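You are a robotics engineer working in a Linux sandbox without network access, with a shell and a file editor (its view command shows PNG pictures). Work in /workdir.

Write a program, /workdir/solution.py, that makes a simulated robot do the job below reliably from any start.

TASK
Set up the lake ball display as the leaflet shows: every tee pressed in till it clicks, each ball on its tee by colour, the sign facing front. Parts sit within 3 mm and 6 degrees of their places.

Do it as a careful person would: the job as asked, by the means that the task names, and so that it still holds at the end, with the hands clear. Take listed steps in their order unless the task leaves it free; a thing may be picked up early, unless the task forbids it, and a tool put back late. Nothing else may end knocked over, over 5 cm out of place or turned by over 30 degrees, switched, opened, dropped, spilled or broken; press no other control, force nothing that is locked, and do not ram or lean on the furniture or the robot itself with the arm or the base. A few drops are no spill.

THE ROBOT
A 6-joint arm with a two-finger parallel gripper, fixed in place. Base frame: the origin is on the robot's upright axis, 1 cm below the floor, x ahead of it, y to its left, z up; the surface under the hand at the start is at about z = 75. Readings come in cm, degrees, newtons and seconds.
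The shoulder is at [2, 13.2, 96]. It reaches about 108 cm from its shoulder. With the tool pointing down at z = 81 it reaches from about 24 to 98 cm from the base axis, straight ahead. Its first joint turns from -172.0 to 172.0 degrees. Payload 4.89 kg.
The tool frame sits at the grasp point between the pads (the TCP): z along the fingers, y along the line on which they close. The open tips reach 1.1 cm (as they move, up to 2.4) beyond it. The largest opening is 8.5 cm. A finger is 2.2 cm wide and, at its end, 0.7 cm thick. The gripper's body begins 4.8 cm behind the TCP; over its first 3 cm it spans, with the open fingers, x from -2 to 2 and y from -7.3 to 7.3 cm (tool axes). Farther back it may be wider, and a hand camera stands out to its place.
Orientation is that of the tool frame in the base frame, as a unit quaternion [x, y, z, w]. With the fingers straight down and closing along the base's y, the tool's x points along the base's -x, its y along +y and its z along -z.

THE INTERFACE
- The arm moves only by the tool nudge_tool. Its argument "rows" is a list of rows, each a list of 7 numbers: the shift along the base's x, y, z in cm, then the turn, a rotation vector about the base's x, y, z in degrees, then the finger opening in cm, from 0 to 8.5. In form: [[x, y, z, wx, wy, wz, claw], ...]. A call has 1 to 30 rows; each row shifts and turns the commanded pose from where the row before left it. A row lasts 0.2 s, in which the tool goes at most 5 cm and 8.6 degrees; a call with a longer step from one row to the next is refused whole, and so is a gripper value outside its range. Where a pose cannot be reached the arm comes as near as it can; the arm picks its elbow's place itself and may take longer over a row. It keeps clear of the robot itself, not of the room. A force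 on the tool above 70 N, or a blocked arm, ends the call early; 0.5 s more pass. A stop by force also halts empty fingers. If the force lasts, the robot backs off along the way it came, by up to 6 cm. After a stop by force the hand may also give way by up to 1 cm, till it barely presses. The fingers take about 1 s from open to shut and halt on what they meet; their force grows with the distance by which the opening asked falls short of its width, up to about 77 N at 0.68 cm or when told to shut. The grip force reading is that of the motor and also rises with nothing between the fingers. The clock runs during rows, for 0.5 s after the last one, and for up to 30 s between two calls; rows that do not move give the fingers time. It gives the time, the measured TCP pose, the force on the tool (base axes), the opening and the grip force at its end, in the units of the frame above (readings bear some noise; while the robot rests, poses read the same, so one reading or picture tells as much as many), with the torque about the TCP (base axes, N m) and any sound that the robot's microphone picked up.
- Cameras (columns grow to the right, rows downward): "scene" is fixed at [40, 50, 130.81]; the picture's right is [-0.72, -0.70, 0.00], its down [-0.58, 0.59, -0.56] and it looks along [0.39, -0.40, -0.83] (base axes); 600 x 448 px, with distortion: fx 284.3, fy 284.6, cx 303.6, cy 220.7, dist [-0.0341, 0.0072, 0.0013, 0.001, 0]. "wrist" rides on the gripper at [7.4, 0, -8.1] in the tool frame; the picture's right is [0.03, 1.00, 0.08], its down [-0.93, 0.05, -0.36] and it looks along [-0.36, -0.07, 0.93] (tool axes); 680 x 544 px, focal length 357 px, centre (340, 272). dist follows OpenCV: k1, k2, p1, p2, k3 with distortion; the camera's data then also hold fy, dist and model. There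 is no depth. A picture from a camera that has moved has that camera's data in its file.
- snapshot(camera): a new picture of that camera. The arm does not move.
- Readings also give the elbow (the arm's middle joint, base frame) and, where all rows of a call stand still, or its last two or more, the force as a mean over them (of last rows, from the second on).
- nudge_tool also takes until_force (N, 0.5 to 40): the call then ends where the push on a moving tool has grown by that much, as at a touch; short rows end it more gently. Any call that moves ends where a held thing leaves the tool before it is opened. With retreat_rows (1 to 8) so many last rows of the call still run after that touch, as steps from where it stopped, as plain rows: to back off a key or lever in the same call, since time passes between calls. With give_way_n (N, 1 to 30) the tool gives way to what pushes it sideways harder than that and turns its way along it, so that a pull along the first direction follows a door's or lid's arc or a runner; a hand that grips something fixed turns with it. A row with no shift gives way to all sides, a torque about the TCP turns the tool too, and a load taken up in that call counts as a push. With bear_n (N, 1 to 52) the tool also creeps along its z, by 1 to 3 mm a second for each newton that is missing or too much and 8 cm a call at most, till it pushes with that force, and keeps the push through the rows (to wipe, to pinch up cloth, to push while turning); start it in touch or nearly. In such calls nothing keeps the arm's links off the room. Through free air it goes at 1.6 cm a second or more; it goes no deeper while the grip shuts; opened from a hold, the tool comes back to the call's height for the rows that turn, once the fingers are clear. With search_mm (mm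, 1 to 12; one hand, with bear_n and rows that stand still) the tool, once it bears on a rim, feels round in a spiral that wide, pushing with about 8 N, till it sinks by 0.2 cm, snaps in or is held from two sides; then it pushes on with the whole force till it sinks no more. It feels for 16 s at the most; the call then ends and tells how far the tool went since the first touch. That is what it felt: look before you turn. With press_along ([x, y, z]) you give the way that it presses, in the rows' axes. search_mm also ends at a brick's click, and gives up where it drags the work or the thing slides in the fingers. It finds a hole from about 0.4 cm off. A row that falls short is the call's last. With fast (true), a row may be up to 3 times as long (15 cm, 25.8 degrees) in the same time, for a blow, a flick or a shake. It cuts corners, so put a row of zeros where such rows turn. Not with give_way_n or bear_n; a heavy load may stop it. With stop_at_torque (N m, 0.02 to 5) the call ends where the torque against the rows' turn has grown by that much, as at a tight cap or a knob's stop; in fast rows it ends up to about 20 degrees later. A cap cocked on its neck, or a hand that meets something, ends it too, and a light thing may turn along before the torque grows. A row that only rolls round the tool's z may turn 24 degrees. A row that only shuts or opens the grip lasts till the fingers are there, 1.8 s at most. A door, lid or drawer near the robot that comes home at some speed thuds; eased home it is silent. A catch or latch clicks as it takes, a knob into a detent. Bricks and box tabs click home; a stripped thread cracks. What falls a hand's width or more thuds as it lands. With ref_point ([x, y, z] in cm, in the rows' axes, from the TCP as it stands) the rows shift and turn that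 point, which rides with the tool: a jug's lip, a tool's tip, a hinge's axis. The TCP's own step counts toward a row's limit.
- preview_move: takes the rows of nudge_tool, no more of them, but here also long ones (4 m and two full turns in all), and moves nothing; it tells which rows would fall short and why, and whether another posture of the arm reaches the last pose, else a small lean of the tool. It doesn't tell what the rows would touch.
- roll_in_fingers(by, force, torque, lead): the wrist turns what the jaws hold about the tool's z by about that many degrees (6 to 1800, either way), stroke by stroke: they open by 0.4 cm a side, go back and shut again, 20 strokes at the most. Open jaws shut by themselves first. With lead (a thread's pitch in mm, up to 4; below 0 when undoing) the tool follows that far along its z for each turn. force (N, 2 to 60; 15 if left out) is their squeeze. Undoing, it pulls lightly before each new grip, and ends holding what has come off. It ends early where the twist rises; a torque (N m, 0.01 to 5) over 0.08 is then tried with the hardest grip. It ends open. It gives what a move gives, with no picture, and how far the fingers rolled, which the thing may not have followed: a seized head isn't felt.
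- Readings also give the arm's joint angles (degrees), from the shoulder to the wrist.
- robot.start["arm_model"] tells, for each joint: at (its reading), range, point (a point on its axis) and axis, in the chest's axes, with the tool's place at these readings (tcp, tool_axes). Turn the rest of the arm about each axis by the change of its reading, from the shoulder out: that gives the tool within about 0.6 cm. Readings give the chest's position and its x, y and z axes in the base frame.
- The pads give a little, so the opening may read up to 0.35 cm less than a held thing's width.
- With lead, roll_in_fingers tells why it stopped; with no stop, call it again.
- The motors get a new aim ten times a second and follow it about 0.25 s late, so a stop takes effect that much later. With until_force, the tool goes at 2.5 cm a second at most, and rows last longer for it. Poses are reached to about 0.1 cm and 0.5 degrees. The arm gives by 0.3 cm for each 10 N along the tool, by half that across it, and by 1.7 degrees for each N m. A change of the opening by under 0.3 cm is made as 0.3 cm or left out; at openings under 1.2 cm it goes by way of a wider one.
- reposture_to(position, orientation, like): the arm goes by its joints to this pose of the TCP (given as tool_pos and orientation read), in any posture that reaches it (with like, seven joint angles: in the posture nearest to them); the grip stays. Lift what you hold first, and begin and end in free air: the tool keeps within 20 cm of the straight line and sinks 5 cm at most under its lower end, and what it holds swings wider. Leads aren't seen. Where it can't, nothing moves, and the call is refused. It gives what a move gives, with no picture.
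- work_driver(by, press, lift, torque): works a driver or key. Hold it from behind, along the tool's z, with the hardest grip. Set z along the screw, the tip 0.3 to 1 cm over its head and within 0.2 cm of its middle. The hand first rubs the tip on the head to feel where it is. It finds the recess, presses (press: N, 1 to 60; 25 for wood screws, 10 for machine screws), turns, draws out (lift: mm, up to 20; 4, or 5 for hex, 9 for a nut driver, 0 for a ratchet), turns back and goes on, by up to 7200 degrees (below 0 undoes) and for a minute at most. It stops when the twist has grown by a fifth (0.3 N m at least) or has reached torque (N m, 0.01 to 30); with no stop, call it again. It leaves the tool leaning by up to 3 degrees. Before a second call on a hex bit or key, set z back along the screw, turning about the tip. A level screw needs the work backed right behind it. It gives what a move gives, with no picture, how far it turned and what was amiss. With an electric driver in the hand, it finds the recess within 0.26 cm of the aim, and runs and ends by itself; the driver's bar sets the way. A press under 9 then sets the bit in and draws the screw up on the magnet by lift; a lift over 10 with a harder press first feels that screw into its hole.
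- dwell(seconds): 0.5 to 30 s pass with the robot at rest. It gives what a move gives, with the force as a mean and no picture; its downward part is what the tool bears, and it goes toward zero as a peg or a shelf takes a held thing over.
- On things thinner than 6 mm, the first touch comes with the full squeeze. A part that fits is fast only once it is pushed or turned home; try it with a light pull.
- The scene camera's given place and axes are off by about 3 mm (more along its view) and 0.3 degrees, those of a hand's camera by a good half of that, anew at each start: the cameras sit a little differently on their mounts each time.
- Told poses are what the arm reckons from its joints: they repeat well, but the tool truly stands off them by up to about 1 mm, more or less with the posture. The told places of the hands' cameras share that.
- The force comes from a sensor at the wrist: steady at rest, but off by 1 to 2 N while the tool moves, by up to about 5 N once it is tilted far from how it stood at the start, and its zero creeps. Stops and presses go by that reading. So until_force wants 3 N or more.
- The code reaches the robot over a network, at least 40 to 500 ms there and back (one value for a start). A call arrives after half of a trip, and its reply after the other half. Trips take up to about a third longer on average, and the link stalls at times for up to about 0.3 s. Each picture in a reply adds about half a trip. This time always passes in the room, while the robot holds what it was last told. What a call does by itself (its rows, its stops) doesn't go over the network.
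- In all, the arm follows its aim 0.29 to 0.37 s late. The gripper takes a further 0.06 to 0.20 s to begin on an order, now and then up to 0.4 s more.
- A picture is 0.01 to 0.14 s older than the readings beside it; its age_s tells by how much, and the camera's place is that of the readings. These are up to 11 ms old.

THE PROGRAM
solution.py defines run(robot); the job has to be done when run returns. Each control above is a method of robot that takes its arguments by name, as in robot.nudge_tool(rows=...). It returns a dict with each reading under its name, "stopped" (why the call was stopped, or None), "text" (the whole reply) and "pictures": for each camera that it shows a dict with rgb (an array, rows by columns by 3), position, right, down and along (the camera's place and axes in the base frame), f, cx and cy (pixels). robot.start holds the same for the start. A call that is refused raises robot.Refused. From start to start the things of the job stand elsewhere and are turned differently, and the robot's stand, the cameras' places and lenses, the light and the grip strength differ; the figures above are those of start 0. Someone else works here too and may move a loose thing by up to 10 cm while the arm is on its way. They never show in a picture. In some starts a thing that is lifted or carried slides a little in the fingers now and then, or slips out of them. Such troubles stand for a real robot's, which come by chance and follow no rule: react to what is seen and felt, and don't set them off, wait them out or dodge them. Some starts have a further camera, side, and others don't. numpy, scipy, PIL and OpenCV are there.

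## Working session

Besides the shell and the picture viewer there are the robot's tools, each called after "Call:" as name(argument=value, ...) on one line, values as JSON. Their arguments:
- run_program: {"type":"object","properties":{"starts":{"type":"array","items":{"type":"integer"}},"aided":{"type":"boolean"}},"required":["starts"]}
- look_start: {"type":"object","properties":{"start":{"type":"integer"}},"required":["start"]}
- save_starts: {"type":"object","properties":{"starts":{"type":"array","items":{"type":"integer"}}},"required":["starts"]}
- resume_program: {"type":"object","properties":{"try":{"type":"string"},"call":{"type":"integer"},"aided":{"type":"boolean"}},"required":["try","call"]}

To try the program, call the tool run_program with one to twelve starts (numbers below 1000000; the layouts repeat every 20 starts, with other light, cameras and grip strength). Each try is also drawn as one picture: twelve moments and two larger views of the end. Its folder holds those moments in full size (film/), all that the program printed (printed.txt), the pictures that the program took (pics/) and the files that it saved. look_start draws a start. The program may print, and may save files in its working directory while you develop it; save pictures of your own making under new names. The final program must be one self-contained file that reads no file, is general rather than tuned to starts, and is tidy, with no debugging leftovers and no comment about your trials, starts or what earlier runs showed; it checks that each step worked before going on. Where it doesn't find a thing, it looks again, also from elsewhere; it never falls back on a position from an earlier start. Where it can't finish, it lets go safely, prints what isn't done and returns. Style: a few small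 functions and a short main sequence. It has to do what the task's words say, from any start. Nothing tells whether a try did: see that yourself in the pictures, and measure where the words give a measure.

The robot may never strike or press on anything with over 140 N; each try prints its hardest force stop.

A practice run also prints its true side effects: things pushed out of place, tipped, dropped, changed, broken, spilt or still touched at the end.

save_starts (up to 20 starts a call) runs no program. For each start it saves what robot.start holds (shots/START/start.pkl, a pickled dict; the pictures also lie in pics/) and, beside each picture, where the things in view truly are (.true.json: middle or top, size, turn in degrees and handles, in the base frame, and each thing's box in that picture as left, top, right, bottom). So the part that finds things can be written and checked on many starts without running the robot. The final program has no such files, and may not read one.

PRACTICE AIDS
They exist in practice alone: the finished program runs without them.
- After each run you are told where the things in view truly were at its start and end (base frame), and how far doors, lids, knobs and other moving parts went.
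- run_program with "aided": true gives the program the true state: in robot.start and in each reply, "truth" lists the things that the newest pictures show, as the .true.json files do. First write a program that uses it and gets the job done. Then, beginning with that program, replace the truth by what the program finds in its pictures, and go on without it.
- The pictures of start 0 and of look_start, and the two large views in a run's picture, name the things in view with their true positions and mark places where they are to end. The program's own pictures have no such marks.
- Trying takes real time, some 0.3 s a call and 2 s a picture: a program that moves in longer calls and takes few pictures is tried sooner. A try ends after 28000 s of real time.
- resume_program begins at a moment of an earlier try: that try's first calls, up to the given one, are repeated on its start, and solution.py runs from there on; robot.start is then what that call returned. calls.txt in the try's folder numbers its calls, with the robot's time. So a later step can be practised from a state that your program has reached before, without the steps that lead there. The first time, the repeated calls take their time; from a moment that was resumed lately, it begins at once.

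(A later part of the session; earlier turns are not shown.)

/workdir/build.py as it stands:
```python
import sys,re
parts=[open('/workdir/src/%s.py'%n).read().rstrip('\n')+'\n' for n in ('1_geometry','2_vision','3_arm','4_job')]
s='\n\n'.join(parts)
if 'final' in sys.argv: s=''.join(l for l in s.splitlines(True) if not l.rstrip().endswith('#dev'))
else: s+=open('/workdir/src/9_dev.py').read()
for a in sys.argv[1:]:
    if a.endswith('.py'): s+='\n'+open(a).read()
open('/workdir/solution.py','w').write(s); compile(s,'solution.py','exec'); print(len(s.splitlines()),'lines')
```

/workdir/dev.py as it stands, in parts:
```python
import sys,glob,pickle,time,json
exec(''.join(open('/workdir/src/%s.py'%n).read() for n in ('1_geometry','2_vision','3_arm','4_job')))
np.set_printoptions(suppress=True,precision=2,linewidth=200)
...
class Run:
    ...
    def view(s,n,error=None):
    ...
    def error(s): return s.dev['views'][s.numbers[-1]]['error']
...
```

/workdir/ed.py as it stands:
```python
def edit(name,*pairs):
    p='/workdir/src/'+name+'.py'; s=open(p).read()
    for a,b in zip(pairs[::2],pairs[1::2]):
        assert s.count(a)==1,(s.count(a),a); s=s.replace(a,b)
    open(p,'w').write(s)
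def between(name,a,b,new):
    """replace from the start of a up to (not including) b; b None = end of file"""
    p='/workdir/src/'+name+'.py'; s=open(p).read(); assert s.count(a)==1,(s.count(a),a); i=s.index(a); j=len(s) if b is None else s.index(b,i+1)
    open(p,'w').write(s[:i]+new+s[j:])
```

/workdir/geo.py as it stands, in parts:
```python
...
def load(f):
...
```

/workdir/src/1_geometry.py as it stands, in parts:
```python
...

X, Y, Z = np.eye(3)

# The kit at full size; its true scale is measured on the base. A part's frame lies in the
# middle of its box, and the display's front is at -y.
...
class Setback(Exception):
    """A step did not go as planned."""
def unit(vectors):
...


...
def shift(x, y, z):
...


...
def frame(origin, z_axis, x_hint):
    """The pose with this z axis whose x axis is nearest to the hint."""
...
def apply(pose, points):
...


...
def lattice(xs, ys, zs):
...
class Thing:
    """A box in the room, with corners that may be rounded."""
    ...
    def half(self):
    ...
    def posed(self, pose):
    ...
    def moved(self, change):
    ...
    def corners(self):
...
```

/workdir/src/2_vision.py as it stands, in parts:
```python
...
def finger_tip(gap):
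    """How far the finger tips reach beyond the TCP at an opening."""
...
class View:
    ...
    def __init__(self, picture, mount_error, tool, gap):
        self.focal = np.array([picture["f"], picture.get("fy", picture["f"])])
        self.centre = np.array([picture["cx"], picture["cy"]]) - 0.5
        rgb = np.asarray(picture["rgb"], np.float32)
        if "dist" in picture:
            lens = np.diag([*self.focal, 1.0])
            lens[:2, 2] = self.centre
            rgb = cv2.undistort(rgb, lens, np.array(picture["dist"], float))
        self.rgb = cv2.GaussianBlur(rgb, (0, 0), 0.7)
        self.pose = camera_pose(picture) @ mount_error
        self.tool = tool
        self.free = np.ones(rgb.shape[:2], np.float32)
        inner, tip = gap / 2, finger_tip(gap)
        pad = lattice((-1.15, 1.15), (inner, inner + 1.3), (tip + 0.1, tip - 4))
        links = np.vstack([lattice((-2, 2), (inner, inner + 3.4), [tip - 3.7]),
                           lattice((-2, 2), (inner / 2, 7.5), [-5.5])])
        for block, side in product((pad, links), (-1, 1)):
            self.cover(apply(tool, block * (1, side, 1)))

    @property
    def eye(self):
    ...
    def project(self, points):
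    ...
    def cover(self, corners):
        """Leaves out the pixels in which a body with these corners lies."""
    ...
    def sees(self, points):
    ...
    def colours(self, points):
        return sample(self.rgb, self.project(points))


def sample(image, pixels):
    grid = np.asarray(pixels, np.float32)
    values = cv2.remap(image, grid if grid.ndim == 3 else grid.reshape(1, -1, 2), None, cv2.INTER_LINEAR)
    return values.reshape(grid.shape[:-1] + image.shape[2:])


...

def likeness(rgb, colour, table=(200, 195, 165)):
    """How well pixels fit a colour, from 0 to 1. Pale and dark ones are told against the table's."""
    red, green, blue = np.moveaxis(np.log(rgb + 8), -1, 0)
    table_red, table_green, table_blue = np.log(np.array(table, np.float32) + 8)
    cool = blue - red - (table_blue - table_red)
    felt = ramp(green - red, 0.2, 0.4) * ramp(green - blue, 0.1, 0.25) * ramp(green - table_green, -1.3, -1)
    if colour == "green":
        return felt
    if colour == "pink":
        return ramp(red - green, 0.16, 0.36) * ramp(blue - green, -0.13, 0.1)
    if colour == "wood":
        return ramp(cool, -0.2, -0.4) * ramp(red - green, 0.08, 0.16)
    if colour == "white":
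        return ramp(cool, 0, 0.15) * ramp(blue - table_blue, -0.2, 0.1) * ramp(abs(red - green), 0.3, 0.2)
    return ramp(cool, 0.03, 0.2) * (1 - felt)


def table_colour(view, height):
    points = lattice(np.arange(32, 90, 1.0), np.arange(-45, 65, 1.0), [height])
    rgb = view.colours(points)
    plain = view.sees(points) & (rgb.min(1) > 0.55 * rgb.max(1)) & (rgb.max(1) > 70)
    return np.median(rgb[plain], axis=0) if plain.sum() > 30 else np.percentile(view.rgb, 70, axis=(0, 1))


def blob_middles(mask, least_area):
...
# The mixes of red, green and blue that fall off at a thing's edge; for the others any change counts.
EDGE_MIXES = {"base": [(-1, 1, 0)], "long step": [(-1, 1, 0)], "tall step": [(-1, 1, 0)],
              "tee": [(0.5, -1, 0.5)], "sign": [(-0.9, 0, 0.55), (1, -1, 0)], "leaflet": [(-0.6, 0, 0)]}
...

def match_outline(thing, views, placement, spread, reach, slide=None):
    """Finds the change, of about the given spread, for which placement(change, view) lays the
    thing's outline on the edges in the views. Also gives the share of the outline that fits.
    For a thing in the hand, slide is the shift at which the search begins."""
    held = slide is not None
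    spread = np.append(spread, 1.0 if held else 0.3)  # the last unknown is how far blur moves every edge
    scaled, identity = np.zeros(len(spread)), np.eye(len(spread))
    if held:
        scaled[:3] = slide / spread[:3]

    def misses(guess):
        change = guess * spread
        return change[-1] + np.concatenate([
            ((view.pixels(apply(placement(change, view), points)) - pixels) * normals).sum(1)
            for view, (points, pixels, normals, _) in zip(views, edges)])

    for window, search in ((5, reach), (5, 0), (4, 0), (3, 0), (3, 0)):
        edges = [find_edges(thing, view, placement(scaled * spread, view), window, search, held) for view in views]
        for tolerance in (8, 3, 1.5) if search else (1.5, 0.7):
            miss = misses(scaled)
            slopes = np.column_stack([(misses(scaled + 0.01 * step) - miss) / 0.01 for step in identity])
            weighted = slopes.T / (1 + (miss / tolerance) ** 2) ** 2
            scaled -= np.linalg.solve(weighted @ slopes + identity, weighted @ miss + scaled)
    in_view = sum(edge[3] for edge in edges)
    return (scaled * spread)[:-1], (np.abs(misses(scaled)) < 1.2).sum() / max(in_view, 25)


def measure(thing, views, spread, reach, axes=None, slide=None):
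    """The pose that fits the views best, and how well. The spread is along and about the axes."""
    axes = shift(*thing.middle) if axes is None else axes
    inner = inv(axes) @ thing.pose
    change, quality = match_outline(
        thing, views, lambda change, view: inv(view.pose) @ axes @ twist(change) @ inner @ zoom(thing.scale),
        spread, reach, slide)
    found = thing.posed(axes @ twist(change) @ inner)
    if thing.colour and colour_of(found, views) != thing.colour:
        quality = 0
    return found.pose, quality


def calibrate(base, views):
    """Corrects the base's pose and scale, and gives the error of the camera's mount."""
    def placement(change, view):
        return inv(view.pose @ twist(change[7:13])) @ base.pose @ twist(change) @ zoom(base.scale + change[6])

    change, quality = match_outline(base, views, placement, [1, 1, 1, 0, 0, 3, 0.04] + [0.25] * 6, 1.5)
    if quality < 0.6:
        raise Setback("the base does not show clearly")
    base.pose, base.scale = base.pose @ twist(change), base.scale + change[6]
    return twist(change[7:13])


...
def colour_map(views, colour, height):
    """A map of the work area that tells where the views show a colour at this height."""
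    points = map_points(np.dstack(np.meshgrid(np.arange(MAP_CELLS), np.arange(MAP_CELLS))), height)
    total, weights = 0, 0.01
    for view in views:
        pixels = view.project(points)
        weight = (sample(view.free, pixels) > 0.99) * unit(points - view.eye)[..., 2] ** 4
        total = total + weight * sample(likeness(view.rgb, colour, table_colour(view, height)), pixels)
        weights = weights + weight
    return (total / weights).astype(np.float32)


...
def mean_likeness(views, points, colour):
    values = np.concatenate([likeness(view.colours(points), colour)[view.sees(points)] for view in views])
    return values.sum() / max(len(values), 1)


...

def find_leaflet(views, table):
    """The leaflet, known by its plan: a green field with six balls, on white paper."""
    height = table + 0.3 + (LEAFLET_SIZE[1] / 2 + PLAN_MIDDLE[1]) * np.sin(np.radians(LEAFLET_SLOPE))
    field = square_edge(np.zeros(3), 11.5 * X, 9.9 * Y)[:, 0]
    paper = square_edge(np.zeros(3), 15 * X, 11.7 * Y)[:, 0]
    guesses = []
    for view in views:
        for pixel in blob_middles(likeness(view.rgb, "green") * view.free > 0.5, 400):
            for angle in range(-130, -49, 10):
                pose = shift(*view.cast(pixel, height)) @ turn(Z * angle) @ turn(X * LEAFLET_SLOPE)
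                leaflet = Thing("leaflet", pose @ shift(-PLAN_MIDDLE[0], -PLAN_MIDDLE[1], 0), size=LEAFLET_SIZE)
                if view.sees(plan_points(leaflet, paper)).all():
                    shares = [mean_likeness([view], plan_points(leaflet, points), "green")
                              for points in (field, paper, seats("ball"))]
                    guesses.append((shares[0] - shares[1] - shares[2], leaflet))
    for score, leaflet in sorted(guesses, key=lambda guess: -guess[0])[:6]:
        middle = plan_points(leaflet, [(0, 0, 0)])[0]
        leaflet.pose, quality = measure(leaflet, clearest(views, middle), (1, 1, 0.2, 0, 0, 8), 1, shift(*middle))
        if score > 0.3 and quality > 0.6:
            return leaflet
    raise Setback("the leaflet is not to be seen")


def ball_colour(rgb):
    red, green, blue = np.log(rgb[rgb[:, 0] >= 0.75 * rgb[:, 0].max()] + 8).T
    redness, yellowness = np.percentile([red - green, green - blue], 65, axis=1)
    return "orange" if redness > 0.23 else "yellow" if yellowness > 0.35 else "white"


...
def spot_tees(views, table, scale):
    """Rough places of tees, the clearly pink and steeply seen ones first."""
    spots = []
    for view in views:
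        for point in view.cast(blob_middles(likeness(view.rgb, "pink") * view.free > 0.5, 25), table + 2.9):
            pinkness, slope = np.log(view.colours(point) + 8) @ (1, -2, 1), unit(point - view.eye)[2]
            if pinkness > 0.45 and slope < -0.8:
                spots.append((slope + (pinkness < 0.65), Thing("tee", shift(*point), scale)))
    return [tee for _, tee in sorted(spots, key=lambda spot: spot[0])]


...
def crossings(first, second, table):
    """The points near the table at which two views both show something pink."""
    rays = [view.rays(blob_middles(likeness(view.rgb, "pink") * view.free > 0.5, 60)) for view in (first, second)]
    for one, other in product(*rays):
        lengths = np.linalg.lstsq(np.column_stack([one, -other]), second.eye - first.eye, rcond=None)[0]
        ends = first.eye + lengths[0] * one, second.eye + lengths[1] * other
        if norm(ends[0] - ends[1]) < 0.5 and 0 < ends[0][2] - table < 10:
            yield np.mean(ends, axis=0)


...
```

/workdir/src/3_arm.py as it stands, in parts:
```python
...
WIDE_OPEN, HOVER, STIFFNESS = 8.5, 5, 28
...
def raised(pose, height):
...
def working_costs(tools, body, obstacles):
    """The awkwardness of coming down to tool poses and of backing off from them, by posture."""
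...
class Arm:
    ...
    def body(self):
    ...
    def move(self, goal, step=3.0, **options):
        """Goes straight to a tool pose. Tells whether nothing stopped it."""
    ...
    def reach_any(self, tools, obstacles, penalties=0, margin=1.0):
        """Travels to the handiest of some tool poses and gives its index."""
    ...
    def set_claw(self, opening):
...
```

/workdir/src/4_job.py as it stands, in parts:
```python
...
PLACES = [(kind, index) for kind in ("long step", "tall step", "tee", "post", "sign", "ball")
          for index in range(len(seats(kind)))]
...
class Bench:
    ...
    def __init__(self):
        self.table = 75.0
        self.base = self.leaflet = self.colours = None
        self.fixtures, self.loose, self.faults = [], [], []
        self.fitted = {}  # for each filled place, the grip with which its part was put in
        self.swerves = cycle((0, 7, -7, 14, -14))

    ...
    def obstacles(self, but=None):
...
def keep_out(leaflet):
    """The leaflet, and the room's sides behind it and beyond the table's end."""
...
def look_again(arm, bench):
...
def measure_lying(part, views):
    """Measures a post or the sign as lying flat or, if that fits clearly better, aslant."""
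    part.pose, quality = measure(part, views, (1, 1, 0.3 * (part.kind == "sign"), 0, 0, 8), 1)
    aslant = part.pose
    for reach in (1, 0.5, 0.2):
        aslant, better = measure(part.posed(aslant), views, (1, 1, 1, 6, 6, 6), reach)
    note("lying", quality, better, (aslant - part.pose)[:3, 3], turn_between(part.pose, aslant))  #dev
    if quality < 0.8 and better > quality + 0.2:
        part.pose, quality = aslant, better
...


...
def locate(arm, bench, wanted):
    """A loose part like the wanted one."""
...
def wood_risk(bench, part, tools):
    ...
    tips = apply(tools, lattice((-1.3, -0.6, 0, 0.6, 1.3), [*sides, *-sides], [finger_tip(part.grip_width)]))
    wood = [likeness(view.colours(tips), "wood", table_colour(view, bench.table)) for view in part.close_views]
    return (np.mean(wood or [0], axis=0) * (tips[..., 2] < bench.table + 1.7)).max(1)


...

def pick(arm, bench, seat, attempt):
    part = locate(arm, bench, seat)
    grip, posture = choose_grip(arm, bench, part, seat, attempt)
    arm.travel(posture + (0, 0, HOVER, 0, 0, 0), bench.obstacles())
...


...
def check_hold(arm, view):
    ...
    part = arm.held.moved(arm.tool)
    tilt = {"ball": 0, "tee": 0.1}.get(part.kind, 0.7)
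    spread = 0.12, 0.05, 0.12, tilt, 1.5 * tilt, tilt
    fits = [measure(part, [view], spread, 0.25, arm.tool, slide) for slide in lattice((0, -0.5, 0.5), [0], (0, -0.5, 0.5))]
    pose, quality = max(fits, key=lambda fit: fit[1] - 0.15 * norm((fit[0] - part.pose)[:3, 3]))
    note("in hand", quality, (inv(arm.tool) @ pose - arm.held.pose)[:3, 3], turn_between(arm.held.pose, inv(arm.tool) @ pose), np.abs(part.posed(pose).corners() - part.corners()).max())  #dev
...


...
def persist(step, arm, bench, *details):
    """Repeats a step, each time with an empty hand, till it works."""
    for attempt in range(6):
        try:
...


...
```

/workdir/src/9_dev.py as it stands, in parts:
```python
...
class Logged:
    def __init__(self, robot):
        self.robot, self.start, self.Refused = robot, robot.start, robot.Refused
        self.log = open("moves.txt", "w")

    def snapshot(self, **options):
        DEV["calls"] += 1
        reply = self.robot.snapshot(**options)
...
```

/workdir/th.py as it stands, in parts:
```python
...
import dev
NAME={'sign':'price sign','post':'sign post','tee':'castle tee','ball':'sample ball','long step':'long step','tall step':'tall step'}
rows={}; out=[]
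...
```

View /workdir/v/a.png

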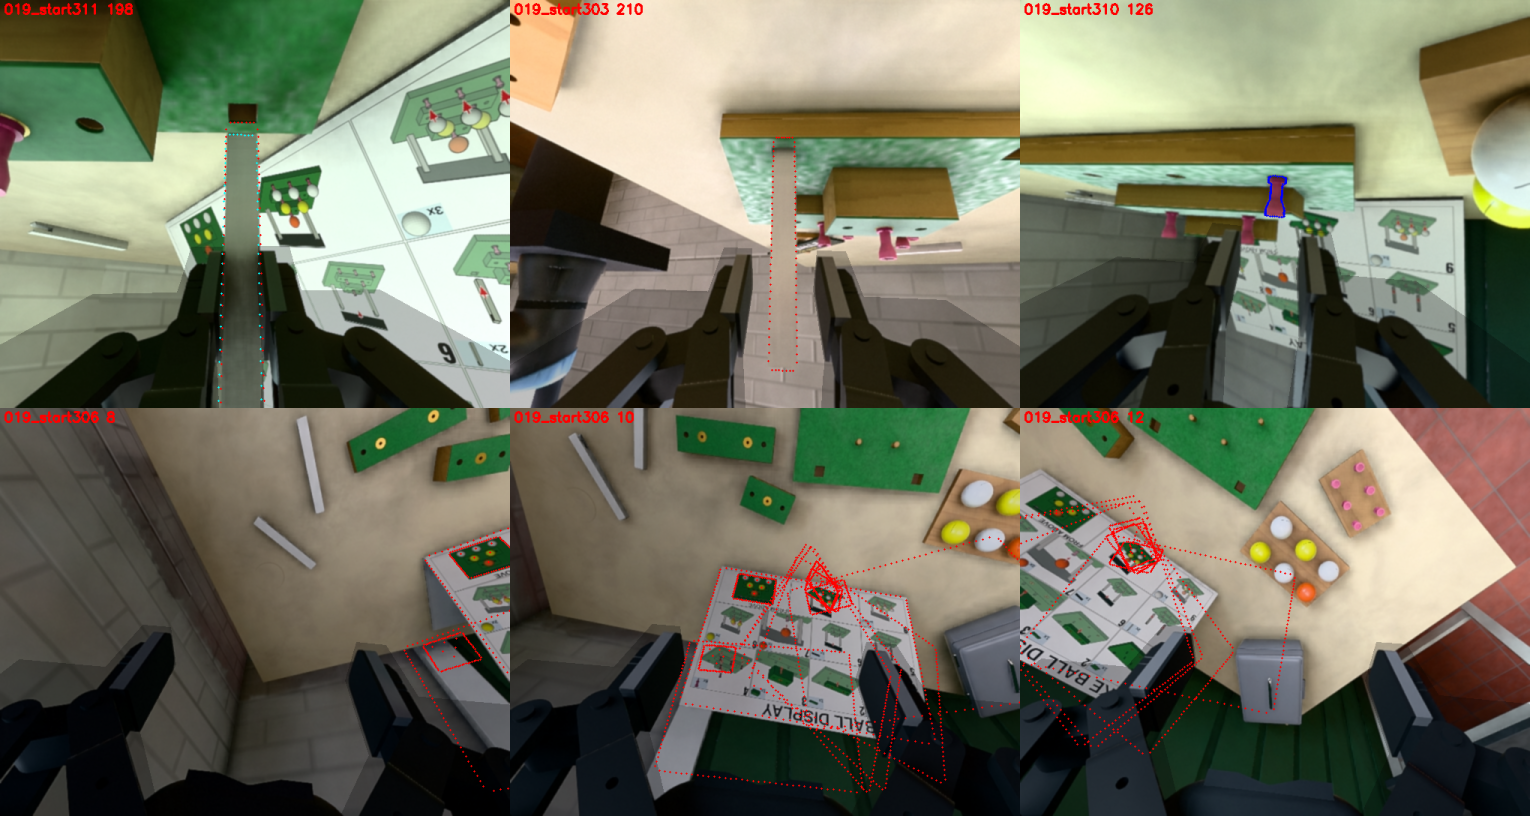

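```bash
cd /workdir && cat > t.py <<'E'
import dev,inspect
from dev import *
src=open('src/2_vision.py').read(); a=src.index('def match_outline'); b=src.index('def measure(')
exec(src[a:b].replace('1.0 if held','OFF if held'),dev.__dict__)
NAME={'sign':'price sign','post':'sign post','tee':'castle tee','ball':'sample ball','long step':'long step','tall step':'tall step'}
SET=[(.12,.12,1.0),(.12,.3,1.0),(.12,.3,.5),(.2,.4,.4)]
R={}
for d in sorted(glob.glob('runs/01[789]*'))[int(sys.argv[1])::2]:
    r=Run(d[5:]); nt=0
    for n in r.numbers:
        h=r.dev['views'][n]['held']
        if not h or 'step' in h['kind']: continue
        if h['kind']=='tee':
            nt+=1
            if nt>2: continue
        v=r.view(n); k=v.held.kind; T=v.tool; part=v.held.moved(T)
        c=[np.array(t['centre']) for t in v.truth if t['name']==NAME[k] and norm(t['centre']-part.middle)<2]
        if not c: continue
        tilt={"ball": 0, "tee": 0.1}.get(k, 0.5); out=[]
        for sx,sz,dev.OFF in SET:
            fits=[measure(part,[v],(sx,.05,sz,tilt,tilt,tilt),.25,T,s) for s in lattice((0,-.5,.5),[0],(0,-.5,.5))]
            out.append([((p-part.pose)[:3,3]@T[:3,:3],q,np.abs(part.posed(p).corners()-part.corners()).max()) for p,q in fits])
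        R[d[5:],n]=(k,(c[0]-part.middle)@T[:3,:3],T,out)
pickle.dump(R,open('/tmp/R%s.pkl'%sys.argv[1],'wb'))
E
(python t.py 0 & python t.py 1; wait); cat > x1.py <<'E'
import pickle,numpy as np
from numpy.linalg import norm
np.set_printoptions(suppress=True,precision=2,linewidth=200)
R={**pickle.load(open('/tmp/R0.pkl','rb')),**pickle.load(open('/tmp/R1.pkl','rb'))}
for kind in ('ball','tee','post','sign'):
    print(kind,'none',np.sort([norm((T[:3,:3]@t)[:2]) for k,t,T,o in R.values() if k==kind])[::-1][:6])
    for i in range(4):
        for pen in (.15,.25):
            E=[]
            for k,t,T,o in R.values():
                if k==kind:
                    d,q,m=max(o[i],key=lambda f:f[1]-pen*norm(f[0])); d=d*(q>.55 and m>.28); e=T[:3,:3]@(d-t); E.append((norm(e[:2]),abs(e[2])))
            E=np.sort(E,axis=0)[::-1]; print('  ',i,pen,E[:6,0],E[:3,1])
E
python x1.py
```

```text
ball none [0.28 0.18 0.17 0.16 0.16 0.15]
   0 0.15 [0.3  0.28 0.21 0.18 0.17 0.16] [0.42 0.38 0.25]
   0 0.25 [0.3  0.28 0.21 0.18 0.17 0.16] [0.42 0.38 0.25]
   1 0.15 [0.28 0.18 0.17 0.16 0.16 0.16] [0.25 0.23 0.22]
   1 0.25 [0.28 0.18 0.17 0.16 0.16 0.16] [0.25 0.23 0.22]
   2 0.15 [0.28 0.18 0.17 0.16 0.16 0.16] [0.25 0.23 0.22]
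   2 0.25 [0.28 0.18 0.17 0.16 0.16 0.16] [0.25 0.23 0.22]
   3 0.15 [0.28 0.18 0.17 0.16 0.16 0.16] [0.25 0.23 0.22]
   3 0.25 [0.28 0.18 0.17 0.16 0.16 0.16] [0.25 0.23 0.22]
tee none [0.19 0.17 0.16 0.15 0.13 0.13]
   0 0.15 [0.19 0.17 0.16 0.15 0.13 0.13] [0.19 0.15 0.14]
   0 0.25 [0.19 0.17 0.16 0.15 0.13 0.13] [0.19 0.15 0.14]
   1 0.15 [0.19 0.17 0.16 0.15 0.13 0.13] [0.19 0.15 0.14]
   1 0.25 [0.19 0.17 0.16 0.15 0.13 0.13] [0.19 0.15 0.14]
   2 0.15 [0.19 0.17 0.16 0.15 0.13 0.13] [0.19 0.15 0.14]
   2 0.25 [0.19 0.17 0.16 0.15 0.13 0.13] [0.19 0.15 0.14]
   3 0.15 [0.19 0.17 0.16 0.15 0.13 0.13] [0.26 0.19 0.15]
   3 0.25 [0.19 0.17 0.16 0.15 0.13 0.13] [0.26 0.19 0.15]
post none [0.15 0.15 0.14 0.14 0.14 0.12]
   0 0.15 [0.15 0.15 0.14 0.14 0.14 0.12] [0.3  0.26 0.22]
   0 0.25 [0.15 0.15 0.14 0.14 0.14 0.12] [0.3  0.26 0.22]
   1 0.15 [0.15 0.15 0.14 0.14 0.14 0.13] [0.52 0.3  0.26]
   1 0.25 [0.15 0.15 0.14 0.14 0.14 0.12] [0.3  0.26 0.22]
   2 0.15 [0.21 0.15 0.15 0.14 0.14 0.14] [0.52 0.3  0.26]
   2 0.25 [0.15 0.15 0.14 0.14 0.14 0.12] [0.3  0.26 0.22]
   3 0.15 [0.15 0.15 0.14 0.14 0.14 0.13] [0.55 0.3  0.26]
   3 0.25 [0.15 0.15 0.14 0.14 0.14 0.12] [0.3  0.26 0.22]
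sign none [0.55 0.53 0.39 0.18 0.17 0.17]
   0 0.15 [0.29 0.18 0.17 0.17 0.16 0.16] [0.14 0.08 0.08]
   0 0.25 [0.29 0.18 0.17 0.17 0.16 0.16] [0.14 0.08 0.08]
   1 0.15 [0.31 0.22 0.18 0.17 0.17 0.16] [0.14 0.08 0.08]
   1 0.25 [0.31 0.22 0.18 0.17 0.17 0.16] [0.14 0.08 0.08]
   2 0.15 [0.38 0.25 0.18 0.17 0.17 0.16] [0.14 0.08 0.08]
   2 0.25 [0.38 0.25 0.18 0.17 0.17 0.16] [0.14 0.08 0.08]
   3 0.15 [0.44 0.38 0.35 0.28 0.25 0.17] [0.14 0.08 0.08]
   3 0.25 [0.44 0.38 0.35 0.28 0.25 0.17] [0.14 0.08 0.08]
```

```bash
cd /workdir && python - <<'E'
from ed import *
edit('4_job','.get(part.kind, 0.7)','.get(part.kind, 0.5)','spread = 0.12, 0.05, 0.12, tilt, 1.5 * tilt, tilt','spread = 0.12, 0.05, 0.3, tilt, tilt, tilt','fit[1] - 0.15 * norm','fit[1] - 0.25 * norm',
'''likeness(view.colours(tips), "wood", table_colour(view, bench.table))''','''view.likeness("wood", tips)''','self.table = 75.0','self.table = ROUGH_TABLE_HEIGHT')
edit('1_geometry','X, Y, Z = np.eye(3)\n','X, Y, Z = np.eye(3)\nROUGH_TABLE_HEIGHT = 75.0\n')
edit('2_vision','''            self.cover(apply(tool, block * (1, side, 1)))
''','''            self.cover(apply(tool, block * (1, side, 1)))
        self.table_rgb = table_colour(self)
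''','''        return sample(self.rgb, self.project(points))
''','''        return sample(self.rgb, self.project(points))

    def likeness(self, colour, points):
        return likeness(self.colours(points), colour, self.table_rgb)

    def blobs(self, colour, least_area):
        return blob_middles(likeness(self.rgb, colour, self.table_rgb) * self.free > 0.5, least_area)
''','def likeness(rgb, colour, table=(200, 195, 165)):','def likeness(rgb, colour, table_rgb):',
'np.log(np.array(table, np.float32) + 8)','np.log(table_rgb + 8)',
'def table_colour(view, height):','def table_colour(view):','65, 1.0), [height])','65, 1.0), [ROUGH_TABLE_HEIGHT])',
'''        pixels = view.project(points)
        weight = (sample(view.free, pixels) > 0.99) * unit(points - view.eye)[..., 2] ** 4
        total = total + weight * sample(likeness(view.rgb, colour, table_colour(view, height)), pixels)
        weights = weights + weight
''','''        weight = view.sees(points) * unit(points - view.eye)[..., 2] ** 4
        total, weights = total + weight * view.likeness(colour, points), weights + weight
''','likeness(view.colours(points), colour)[view.sees(points)]','view.likeness(colour, points)[view.sees(points)]',
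'blob_middles(likeness(view.rgb, "green") * view.free > 0.5, 400)','view.blobs("green", 300)',
'blob_middles(likeness(view.rgb, "pink") * view.free > 0.5, 25)','view.blobs("pink", 25)',
'blob_middles(likeness(view.rgb, "pink") * view.free > 0.5, 60)','view.blobs("pink", 60)')
E
cat > t.py <<'E'
import dev
from dev import *
src=open('src/2_vision.py').read(); a=src.index('def find_leaflet'); b=src.index('def ball_colour(')
exec(src[a:b].replace('''        if score > 0.3 and quality > 0.6:
            return leaflet''','''        print('%.2f/%.2f'%(score,quality),end=' ')''').replace('raise Setback','str'),dev.__dict__)
for d in sorted(glob.glob('runs/01[789]*'))[int(sys.argv[1])::2]:
    r=Run(d[5:]); vs=[r.view(n) for n in r.numbers[:6]]; print(d[5:],end=' '); dev.find_leaflet(vs,r.dev['benches'][0]['table']); print()
E
(python t.py 0 >/tmp/a & python t.py 1 >/tmp/b; wait); cat /tmp/a /tmp/b
```

```text
017_start1 0.49/0.90 0.47/0.90 0.47/0.90 0.46/0.90 0.40/0.91 0.35/0.57 
017_start13 0.55/1.00 0.51/1.00 0.50/1.00 0.38/1.00 0.38/1.00 0.36/1.00 
018_start111 0.55/0.91 0.52/0.92 0.40/0.93 0.38/0.90 0.36/0.91 0.30/0.93 
018_start14 0.45/1.00 0.42/1.00 0.41/1.00 0.39/1.00 0.18/1.00 0.16/1.00 
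018_start16 0.54/1.00 0.53/1.00 0.39/1.00 0.37/1.00 0.22/1.00 0.13/1.00 
018_start18 0.49/0.97 0.46/0.97 0.43/0.97 0.36/0.97 0.29/0.97 0.25/0.97 
018_start220 0.55/0.98 0.54/0.98 0.52/0.98 0.38/0.98 0.35/0.98 0.33/0.99 
018_start223 0.54/1.00 0.54/1.00 0.40/1.00 0.36/1.00 0.33/1.00 0.30/1.00 
019_start18 0.51/0.99 0.45/0.99 0.36/0.99 0.36/0.99 0.29/0.99 0.25/0.99 
019_start302 0.54/1.00 0.52/1.00 0.51/1.00 0.49/1.00 0.38/1.00 0.34/1.00 
019_start304 0.52/0.83 0.47/0.83 0.36/0.83 0.36/0.83 0.36/0.83 0.35/0.83 
019_start306 0.50/0.92 0.49/0.92 0.40/0.92 0.40/0.92 0.36/0.92 0.29/0.92 
019_start308 0.49/0.90 0.35/0.90 0.30/0.91 0.30/0.91 0.19/0.91 0.13/0.90 
019_start310 0.50/0.99 0.49/0.99 0.49/0.99 0.26/0.98 0.23/0.99 0.21/0.98 
017_start111 0.58/1.00 0.52/1.00 0.39/1.00 0.38/1.00 0.37/1.00 0.29/1.00 
017_start7 0.49/0.91 0.46/0.91 0.46/0.91 0.44/0.91 0.43/0.92 0.34/0.91 
018_start12 0.43/0.93 0.42/0.94 0.39/0.93 0.38/0.93 0.17/0.95 0.11/0.94 
018_start15 0.59/1.00 0.51/1.00 0.50/1.00 0.42/1.00 0.37/1.00 0.36/1.00 
018_start17 0.51/1.00 0.50/1.00 0.41/1.00 0.39/1.00 0.38/1.00 0.37/1.00 
018_start19 0.56/0.94 0.49/0.94 0.39/0.94 0.38/0.94 0.35/0.94 0.30/0.94 
018_start222 0.52/0.94 0.50/0.94 0.36/0.93 0.36/0.94 0.28/0.94 0.20/0.94 
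018_start224 0.55/1.00 0.53/1.00 0.51/1.00 0.48/1.00 0.32/1.00 0.32/1.00 
019_start301 0.55/0.96 0.52/0.96 0.51/0.96 0.50/0.96 0.47/0.96 0.32/0.96 
019_start303 0.53/1.00 0.53/1.00 0.50/1.00 0.36/1.00 0.32/1.00 0.31/1.00 
019_start305 0.48/1.00 0.41/1.00 0.40/1.00 0.39/1.00 0.38/1.00 0.31/1.00 
019_start307 0.56/1.00 0.51/1.00 0.47/1.00 0.45/1.00 0.41/1.00 0.40/1.00 
019_start309 0.52/1.00 0.52/1.00 0.41/1.00 0.40/1.00 0.30/1.00 0.21/1.00 
019_start311 0.50/0.96 0.47/0.96 0.38/0.96 0.36/0.97 0.31/0.96 0.25/0.97 
```

```bash
cd /workdir && grep lying runs/019_start305/log.txt | tail -5; python - <<'E'
from ed import *
edit('4_job','''def pick(arm, bench, seat, attempt):
    part = locate(arm, bench, seat)
''','''def push_flat(arm, bench, sign):
    """Pushes the sign off whatever its long edge leans on, with the shut finger tips."""
    uphill = unit(sign.pose[:3, 2] * sign.pose[2, 2] * (1, 1, 0))
    x, y, _ = sign.middle + (sign.half[2] + 1.6) * uphill
    heights, sides = np.array(list(product((1.4, 2.6), (-1, 1)))).T
    tools = np.array([frame((x, y, bench.table + height + finger_tip(0)), -Z, side * np.cross(uphill, Z))
                      for height, side in zip(heights, sides)])
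    arm.set_claw(0)
    costs = working_costs(tools, arm.body(), bench.obstacles()) + 8 * np.tile(heights, 2)
    tool = tools[arm.reach_any(raised(tools, HOVER), bench.obstacles(), costs, margin=0)]
    if arm.move(tool, step=0.3, until_force=5):
        arm.move(shift(*-4.5 * uphill) @ tool, step=0.4, until_force=8)
    arm.move(raised(arm.tool, HOVER), step=1)


def pick(arm, bench, seat, attempt):
    part = locate(arm, bench, seat)
    if part.kind == "sign" and abs(part.pose[2, 2]) > 0.12:
        push_flat(arm, bench, part)
        raise Setback("it lies aslant")
''','for attempt in range(6):','for attempt in range(8):')
E
cat > mkresume.py <<'E'
# python mkresume.py 019_start305 279  -> resume.py (append with: python build.py resume.py)
import sys,base64
from dev import *
r=Run(sys.argv[1]); call=int(sys.argv[2]); d=min((b for b in r.dev['benches'] if b['call']>=call),key=lambda b:b['call'])
L=lambda t:dict(t,pose=t['pose'].tolist(),size=t['size'].tolist(),scale=float(t['scale']))
last=sys.argv[3] if len(sys.argv)>3 else None
open('resume.py','w').write('''
def get_bearings(arm, bench, _attempt):
    T = lambda d: Thing(d["kind"], np.array(d["pose"]), d["scale"], d["size"], d["colour"])
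    bench.table, bench.base, bench.leaflet = %r, T(%r), T(%r)
    bench.fitted, bench.colours = dict.fromkeys(%r), "orange yellow yellow white white white".split()
    bench.fixtures = keep_out(bench.leaflet)
    arm.mount_error = np.array(%r)
    look_again(arm, bench)
'''%(float(d['table']),L(d['base']),L(d['leaflet']),d['fitted'],r.error.tolist())+('del PLACES[%s:]\n'%last if last else ''))
E
python mkresume.py 019_start305 279 11; python build.py resume.py; sed -n 277,282p runs/019_start305/calls.txt | cut -c1-150
```

```text
[300] lying 0.48 0.76 [-0.06  0.02 -0.28] [ 2.4   9.22 -0.09]
[321] lying 0.45 0.99 [ 0.02 -0.09 -0.07] [ 3.82 14.72 -0.23]
[341] lying 0.42 0.99 [ 0.03 -0.09 -0.02] [ 3.95 14.95 -0.25]
[362] lying 0.48 0.79 [ 0.01 -0.06 -0.13] [ 3.59 13.5  -0.11]
[383] lying 0.47 1.0 [ 0.03 -0.07 -0.06] [ 3.83 14.65 -0.17]
1592 lines
277 543.6 s nudge_tool
278 545.5 s nudge_tool
279 547.3 s nudge_tool
280 554.1 s nudge_tool
281 555.2 s nudge_tool
282 555.3 s snapshot
```

Call:
resume_program(try="019_start305", call=279, aided=true)

```text
start 305: the program ran to its end; ended at 547 s after 0 calls; force stops 0; side effects: none; picture: runs/020_start305/film.png
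truly, at the start (base frame, cm): display base middle [53.1, 18.5, 76.3], turned -73.0 degrees; long step middle [56.2, -11.1, 75.5], turned -160.0 degrees; tall step middle [33.9, 17.2, 76.6], turned 138.0 degrees; sample ball middle [47.1, 55.5, 77.2], turned -92.0 degrees; sample ball middle [53.4, 48.6, 77.2], turned -67.0 degrees; sample ball middle [46.6, 42.3, 77.2], turned -42.0 degrees; sample ball middle [46.8, 48.9, 77.2], turned -17.0 degrees; sample ball middle [53.2, 42.0, 77.2], turned 8.0 degrees; sample ball middle [53.7, 55.2, 77.2], turned 33.0 degrees; sign post middle [58.3, -22.7, 75.2], turned -79.0 degrees; sign post middle [42.8, -27.6, 75.2], turned -84.0 degrees; price sign middle [36.4, -4.7, 75.9], turned 81.0 degrees; castle tee middle [32.7, 50.7, 76.8], turned 151.0 degrees; castle tee middle [30.6, 47.4, 76.8], turned 162.0 degrees; castle tee middle [28.4, 44.1, 76.8], turned -123.0 degrees; castle tee middle [36.2, 48.5, 76.8], turned 20.0 degrees
truly, at the end (base frame, cm): display base middle [53.2, 18.4, 76.3], turned -73.0 degrees; long step middle [51.6, 17.9, 77.8], turned -73.0 degrees; tall step middle [56.8, 19.5, 78.8], turned 107.0 degrees; sample ball middle [47.1, 55.5, 77.2], turned -92.0 degrees; sample ball middle [53.4, 48.6, 77.2], turned -67.0 degrees; sample ball middle [46.6, 42.3, 77.2], turned -42.0 degrees; sample ball middle [46.8, 48.9, 77.2], turned -17.0 degrees; sample ball middle [53.2, 42.0, 77.2], turned 8.0 degrees; sample ball middle [53.7, 55.2, 77.2], turned 33.0 degrees; sign post middle [63.3, 13.1, 82.5], turned 107.0 degrees; sign post middle [58.7, 28.5, 82.5], turned 107.0 degrees; price sign middle [43.7, -7.8, 75.4], turned 75.0 degrees; castle tee middle [50.5, 21.5, 79.3], turned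 157.0 degrees; castle tee middle [56.8, 19.5, 81.3], turned 90.0 degrees; castle tee middle [52.7, 14.3, 79.3], turned -107.0 degrees; castle tee middle [48.6, 9.2, 77.2], turned -84.0 degrees
```

```bash
cd /workdir && tail -12 runs/020_start305/log.txt
```

```text
  File "solution.py", line 1578, in run
    _run(Logged(robot))
    ~~~~^^^^^^^^^^^^^^^
  File "solution.py", line 1493, in run
    arm, bench = Arm(robot), Bench()
                 ~~~^^^^^^^
  File "solution.py", line 889, in __init__
    self.mount = inv(self.tool) @ camera_pose(robot.start["pictures"]["wrist"])
                                              ~~~~~~~~~~~~~~~~~~~~~~~^^^^^^^^^
KeyError: 'wrist'

[0] cpu 0.0
```

```bash
cd /workdir && python - <<'E'
from ed import *
edit('9_dev','''        self.log = open("moves.txt", "w")
''','''        self.log = open("moves.txt", "w")
        if "wrist" not in self.start["pictures"]:
            self.start = dict(self.start, pictures=robot.snapshot(camera="wrist")["pictures"])
''')
edit('4_job','for reach in (1, 0.5, 0.2):','for reach in (1, 0.5, 0.3, 0.2):')
E
python build.py resume.py
```

```text
1594 lines
```

Call:
resume_program(try="019_start305", call=279, aided=true)

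```text
start 305: the program ran to its end; ended at 855 s after 140 calls; force stops 0; side effects: none; picture: runs/021_start305/film.png
truly, at the start (base frame, cm): display base middle [53.1, 18.5, 76.3], turned -73.0 degrees; long step middle [56.2, -11.1, 75.5], turned -160.0 degrees; tall step middle [33.9, 17.2, 76.6], turned 138.0 degrees; sample ball middle [47.1, 55.5, 77.2], turned -92.0 degrees; sample ball middle [53.4, 48.6, 77.2], turned -67.0 degrees; sample ball middle [46.6, 42.3, 77.2], turned -42.0 degrees; sample ball middle [46.8, 48.9, 77.2], turned -17.0 degrees; sample ball middle [53.2, 42.0, 77.2], turned 8.0 degrees; sample ball middle [53.7, 55.2, 77.2], turned 33.0 degrees; sign post middle [58.3, -22.7, 75.2], turned -79.0 degrees; sign post middle [42.8, -27.6, 75.2], turned -84.0 degrees; price sign middle [36.4, -4.7, 75.9], turned 81.0 degrees; castle tee middle [32.7, 50.7, 76.8], turned 151.0 degrees; castle tee middle [30.6, 47.4, 76.8], turned 162.0 degrees; castle tee middle [28.4, 44.1, 76.8], turned -123.0 degrees; castle tee middle [36.2, 48.5, 76.8], turned 20.0 degrees
truly, at the end (base frame, cm): display base middle [53.2, 18.4, 76.3], turned -73.0 degrees; long step middle [51.6, 17.9, 77.8], turned -73.0 degrees; tall step middle [56.8, 19.5, 78.8], turned 107.0 degrees; sample ball middle [47.1, 55.5, 77.2], turned -92.0 degrees; sample ball middle [53.4, 48.6, 77.2], turned -67.0 degrees; sample ball middle [46.6, 42.3, 77.2], turned -42.0 degrees; sample ball middle [46.8, 48.9, 77.2], turned -17.0 degrees; sample ball middle [53.2, 42.0, 77.2], turned 8.0 degrees; sample ball middle [53.7, 55.2, 77.2], turned 33.0 degrees; sign post middle [63.3, 13.1, 82.5], turned 107.0 degrees; sign post middle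 [58.7, 28.5, 82.5], turned 107.0 degrees; price sign middle [44.3, -8.0, 74.8], turned 75.0 degrees; castle tee middle [50.5, 21.5, 79.3], turned 157.0 degrees; castle tee middle [56.8, 19.5, 81.3], turned 90.0 degrees; castle tee middle [52.7, 14.3, 79.3], turned -107.0 degrees; castle tee middle [48.6, 9.2, 77.2], turned -84.0 degrees
Not done: sign 1 is not in place; stopped because it is not to be seen
```

```bash
cd /workdir && grep -v track runs/021_start305/log.txt | cut -c1-180
```

```text
[17] stock si WYWWYO
[21] lying 0.52 0.98 [ 0.03 -0.11 -0.05] [ 3.86 14.89 -0.15]
[21] examined sign 1 [43.62 -7.89 75.39] [0.265]
[26] SETBACK fit ('sign', 0) it lies aslant
[43] stock po WYYWOW
[43] SETBACK fit ('sign', 0) it is not to be seen
[59] stock WWWYYO
[59] SETBACK fit ('sign', 0) it is not to be seen
[75] stock po WYYWWO
[75] SETBACK fit ('sign', 0) it is not to be seen
[91] stock po po WYWWYO
[91] SETBACK fit ('sign', 0) it is not to be seen
[107] stock WYWWYO
[107] SETBACK fit ('sign', 0) it is not to be seen
[123] stock po WYYWWO
[123] SETBACK fit ('sign', 0) it is not to be seen
[139] stock po WYWWYO
[139] SETBACK fit ('sign', 0) it is not to be seen
[139] cpu 70.69
```

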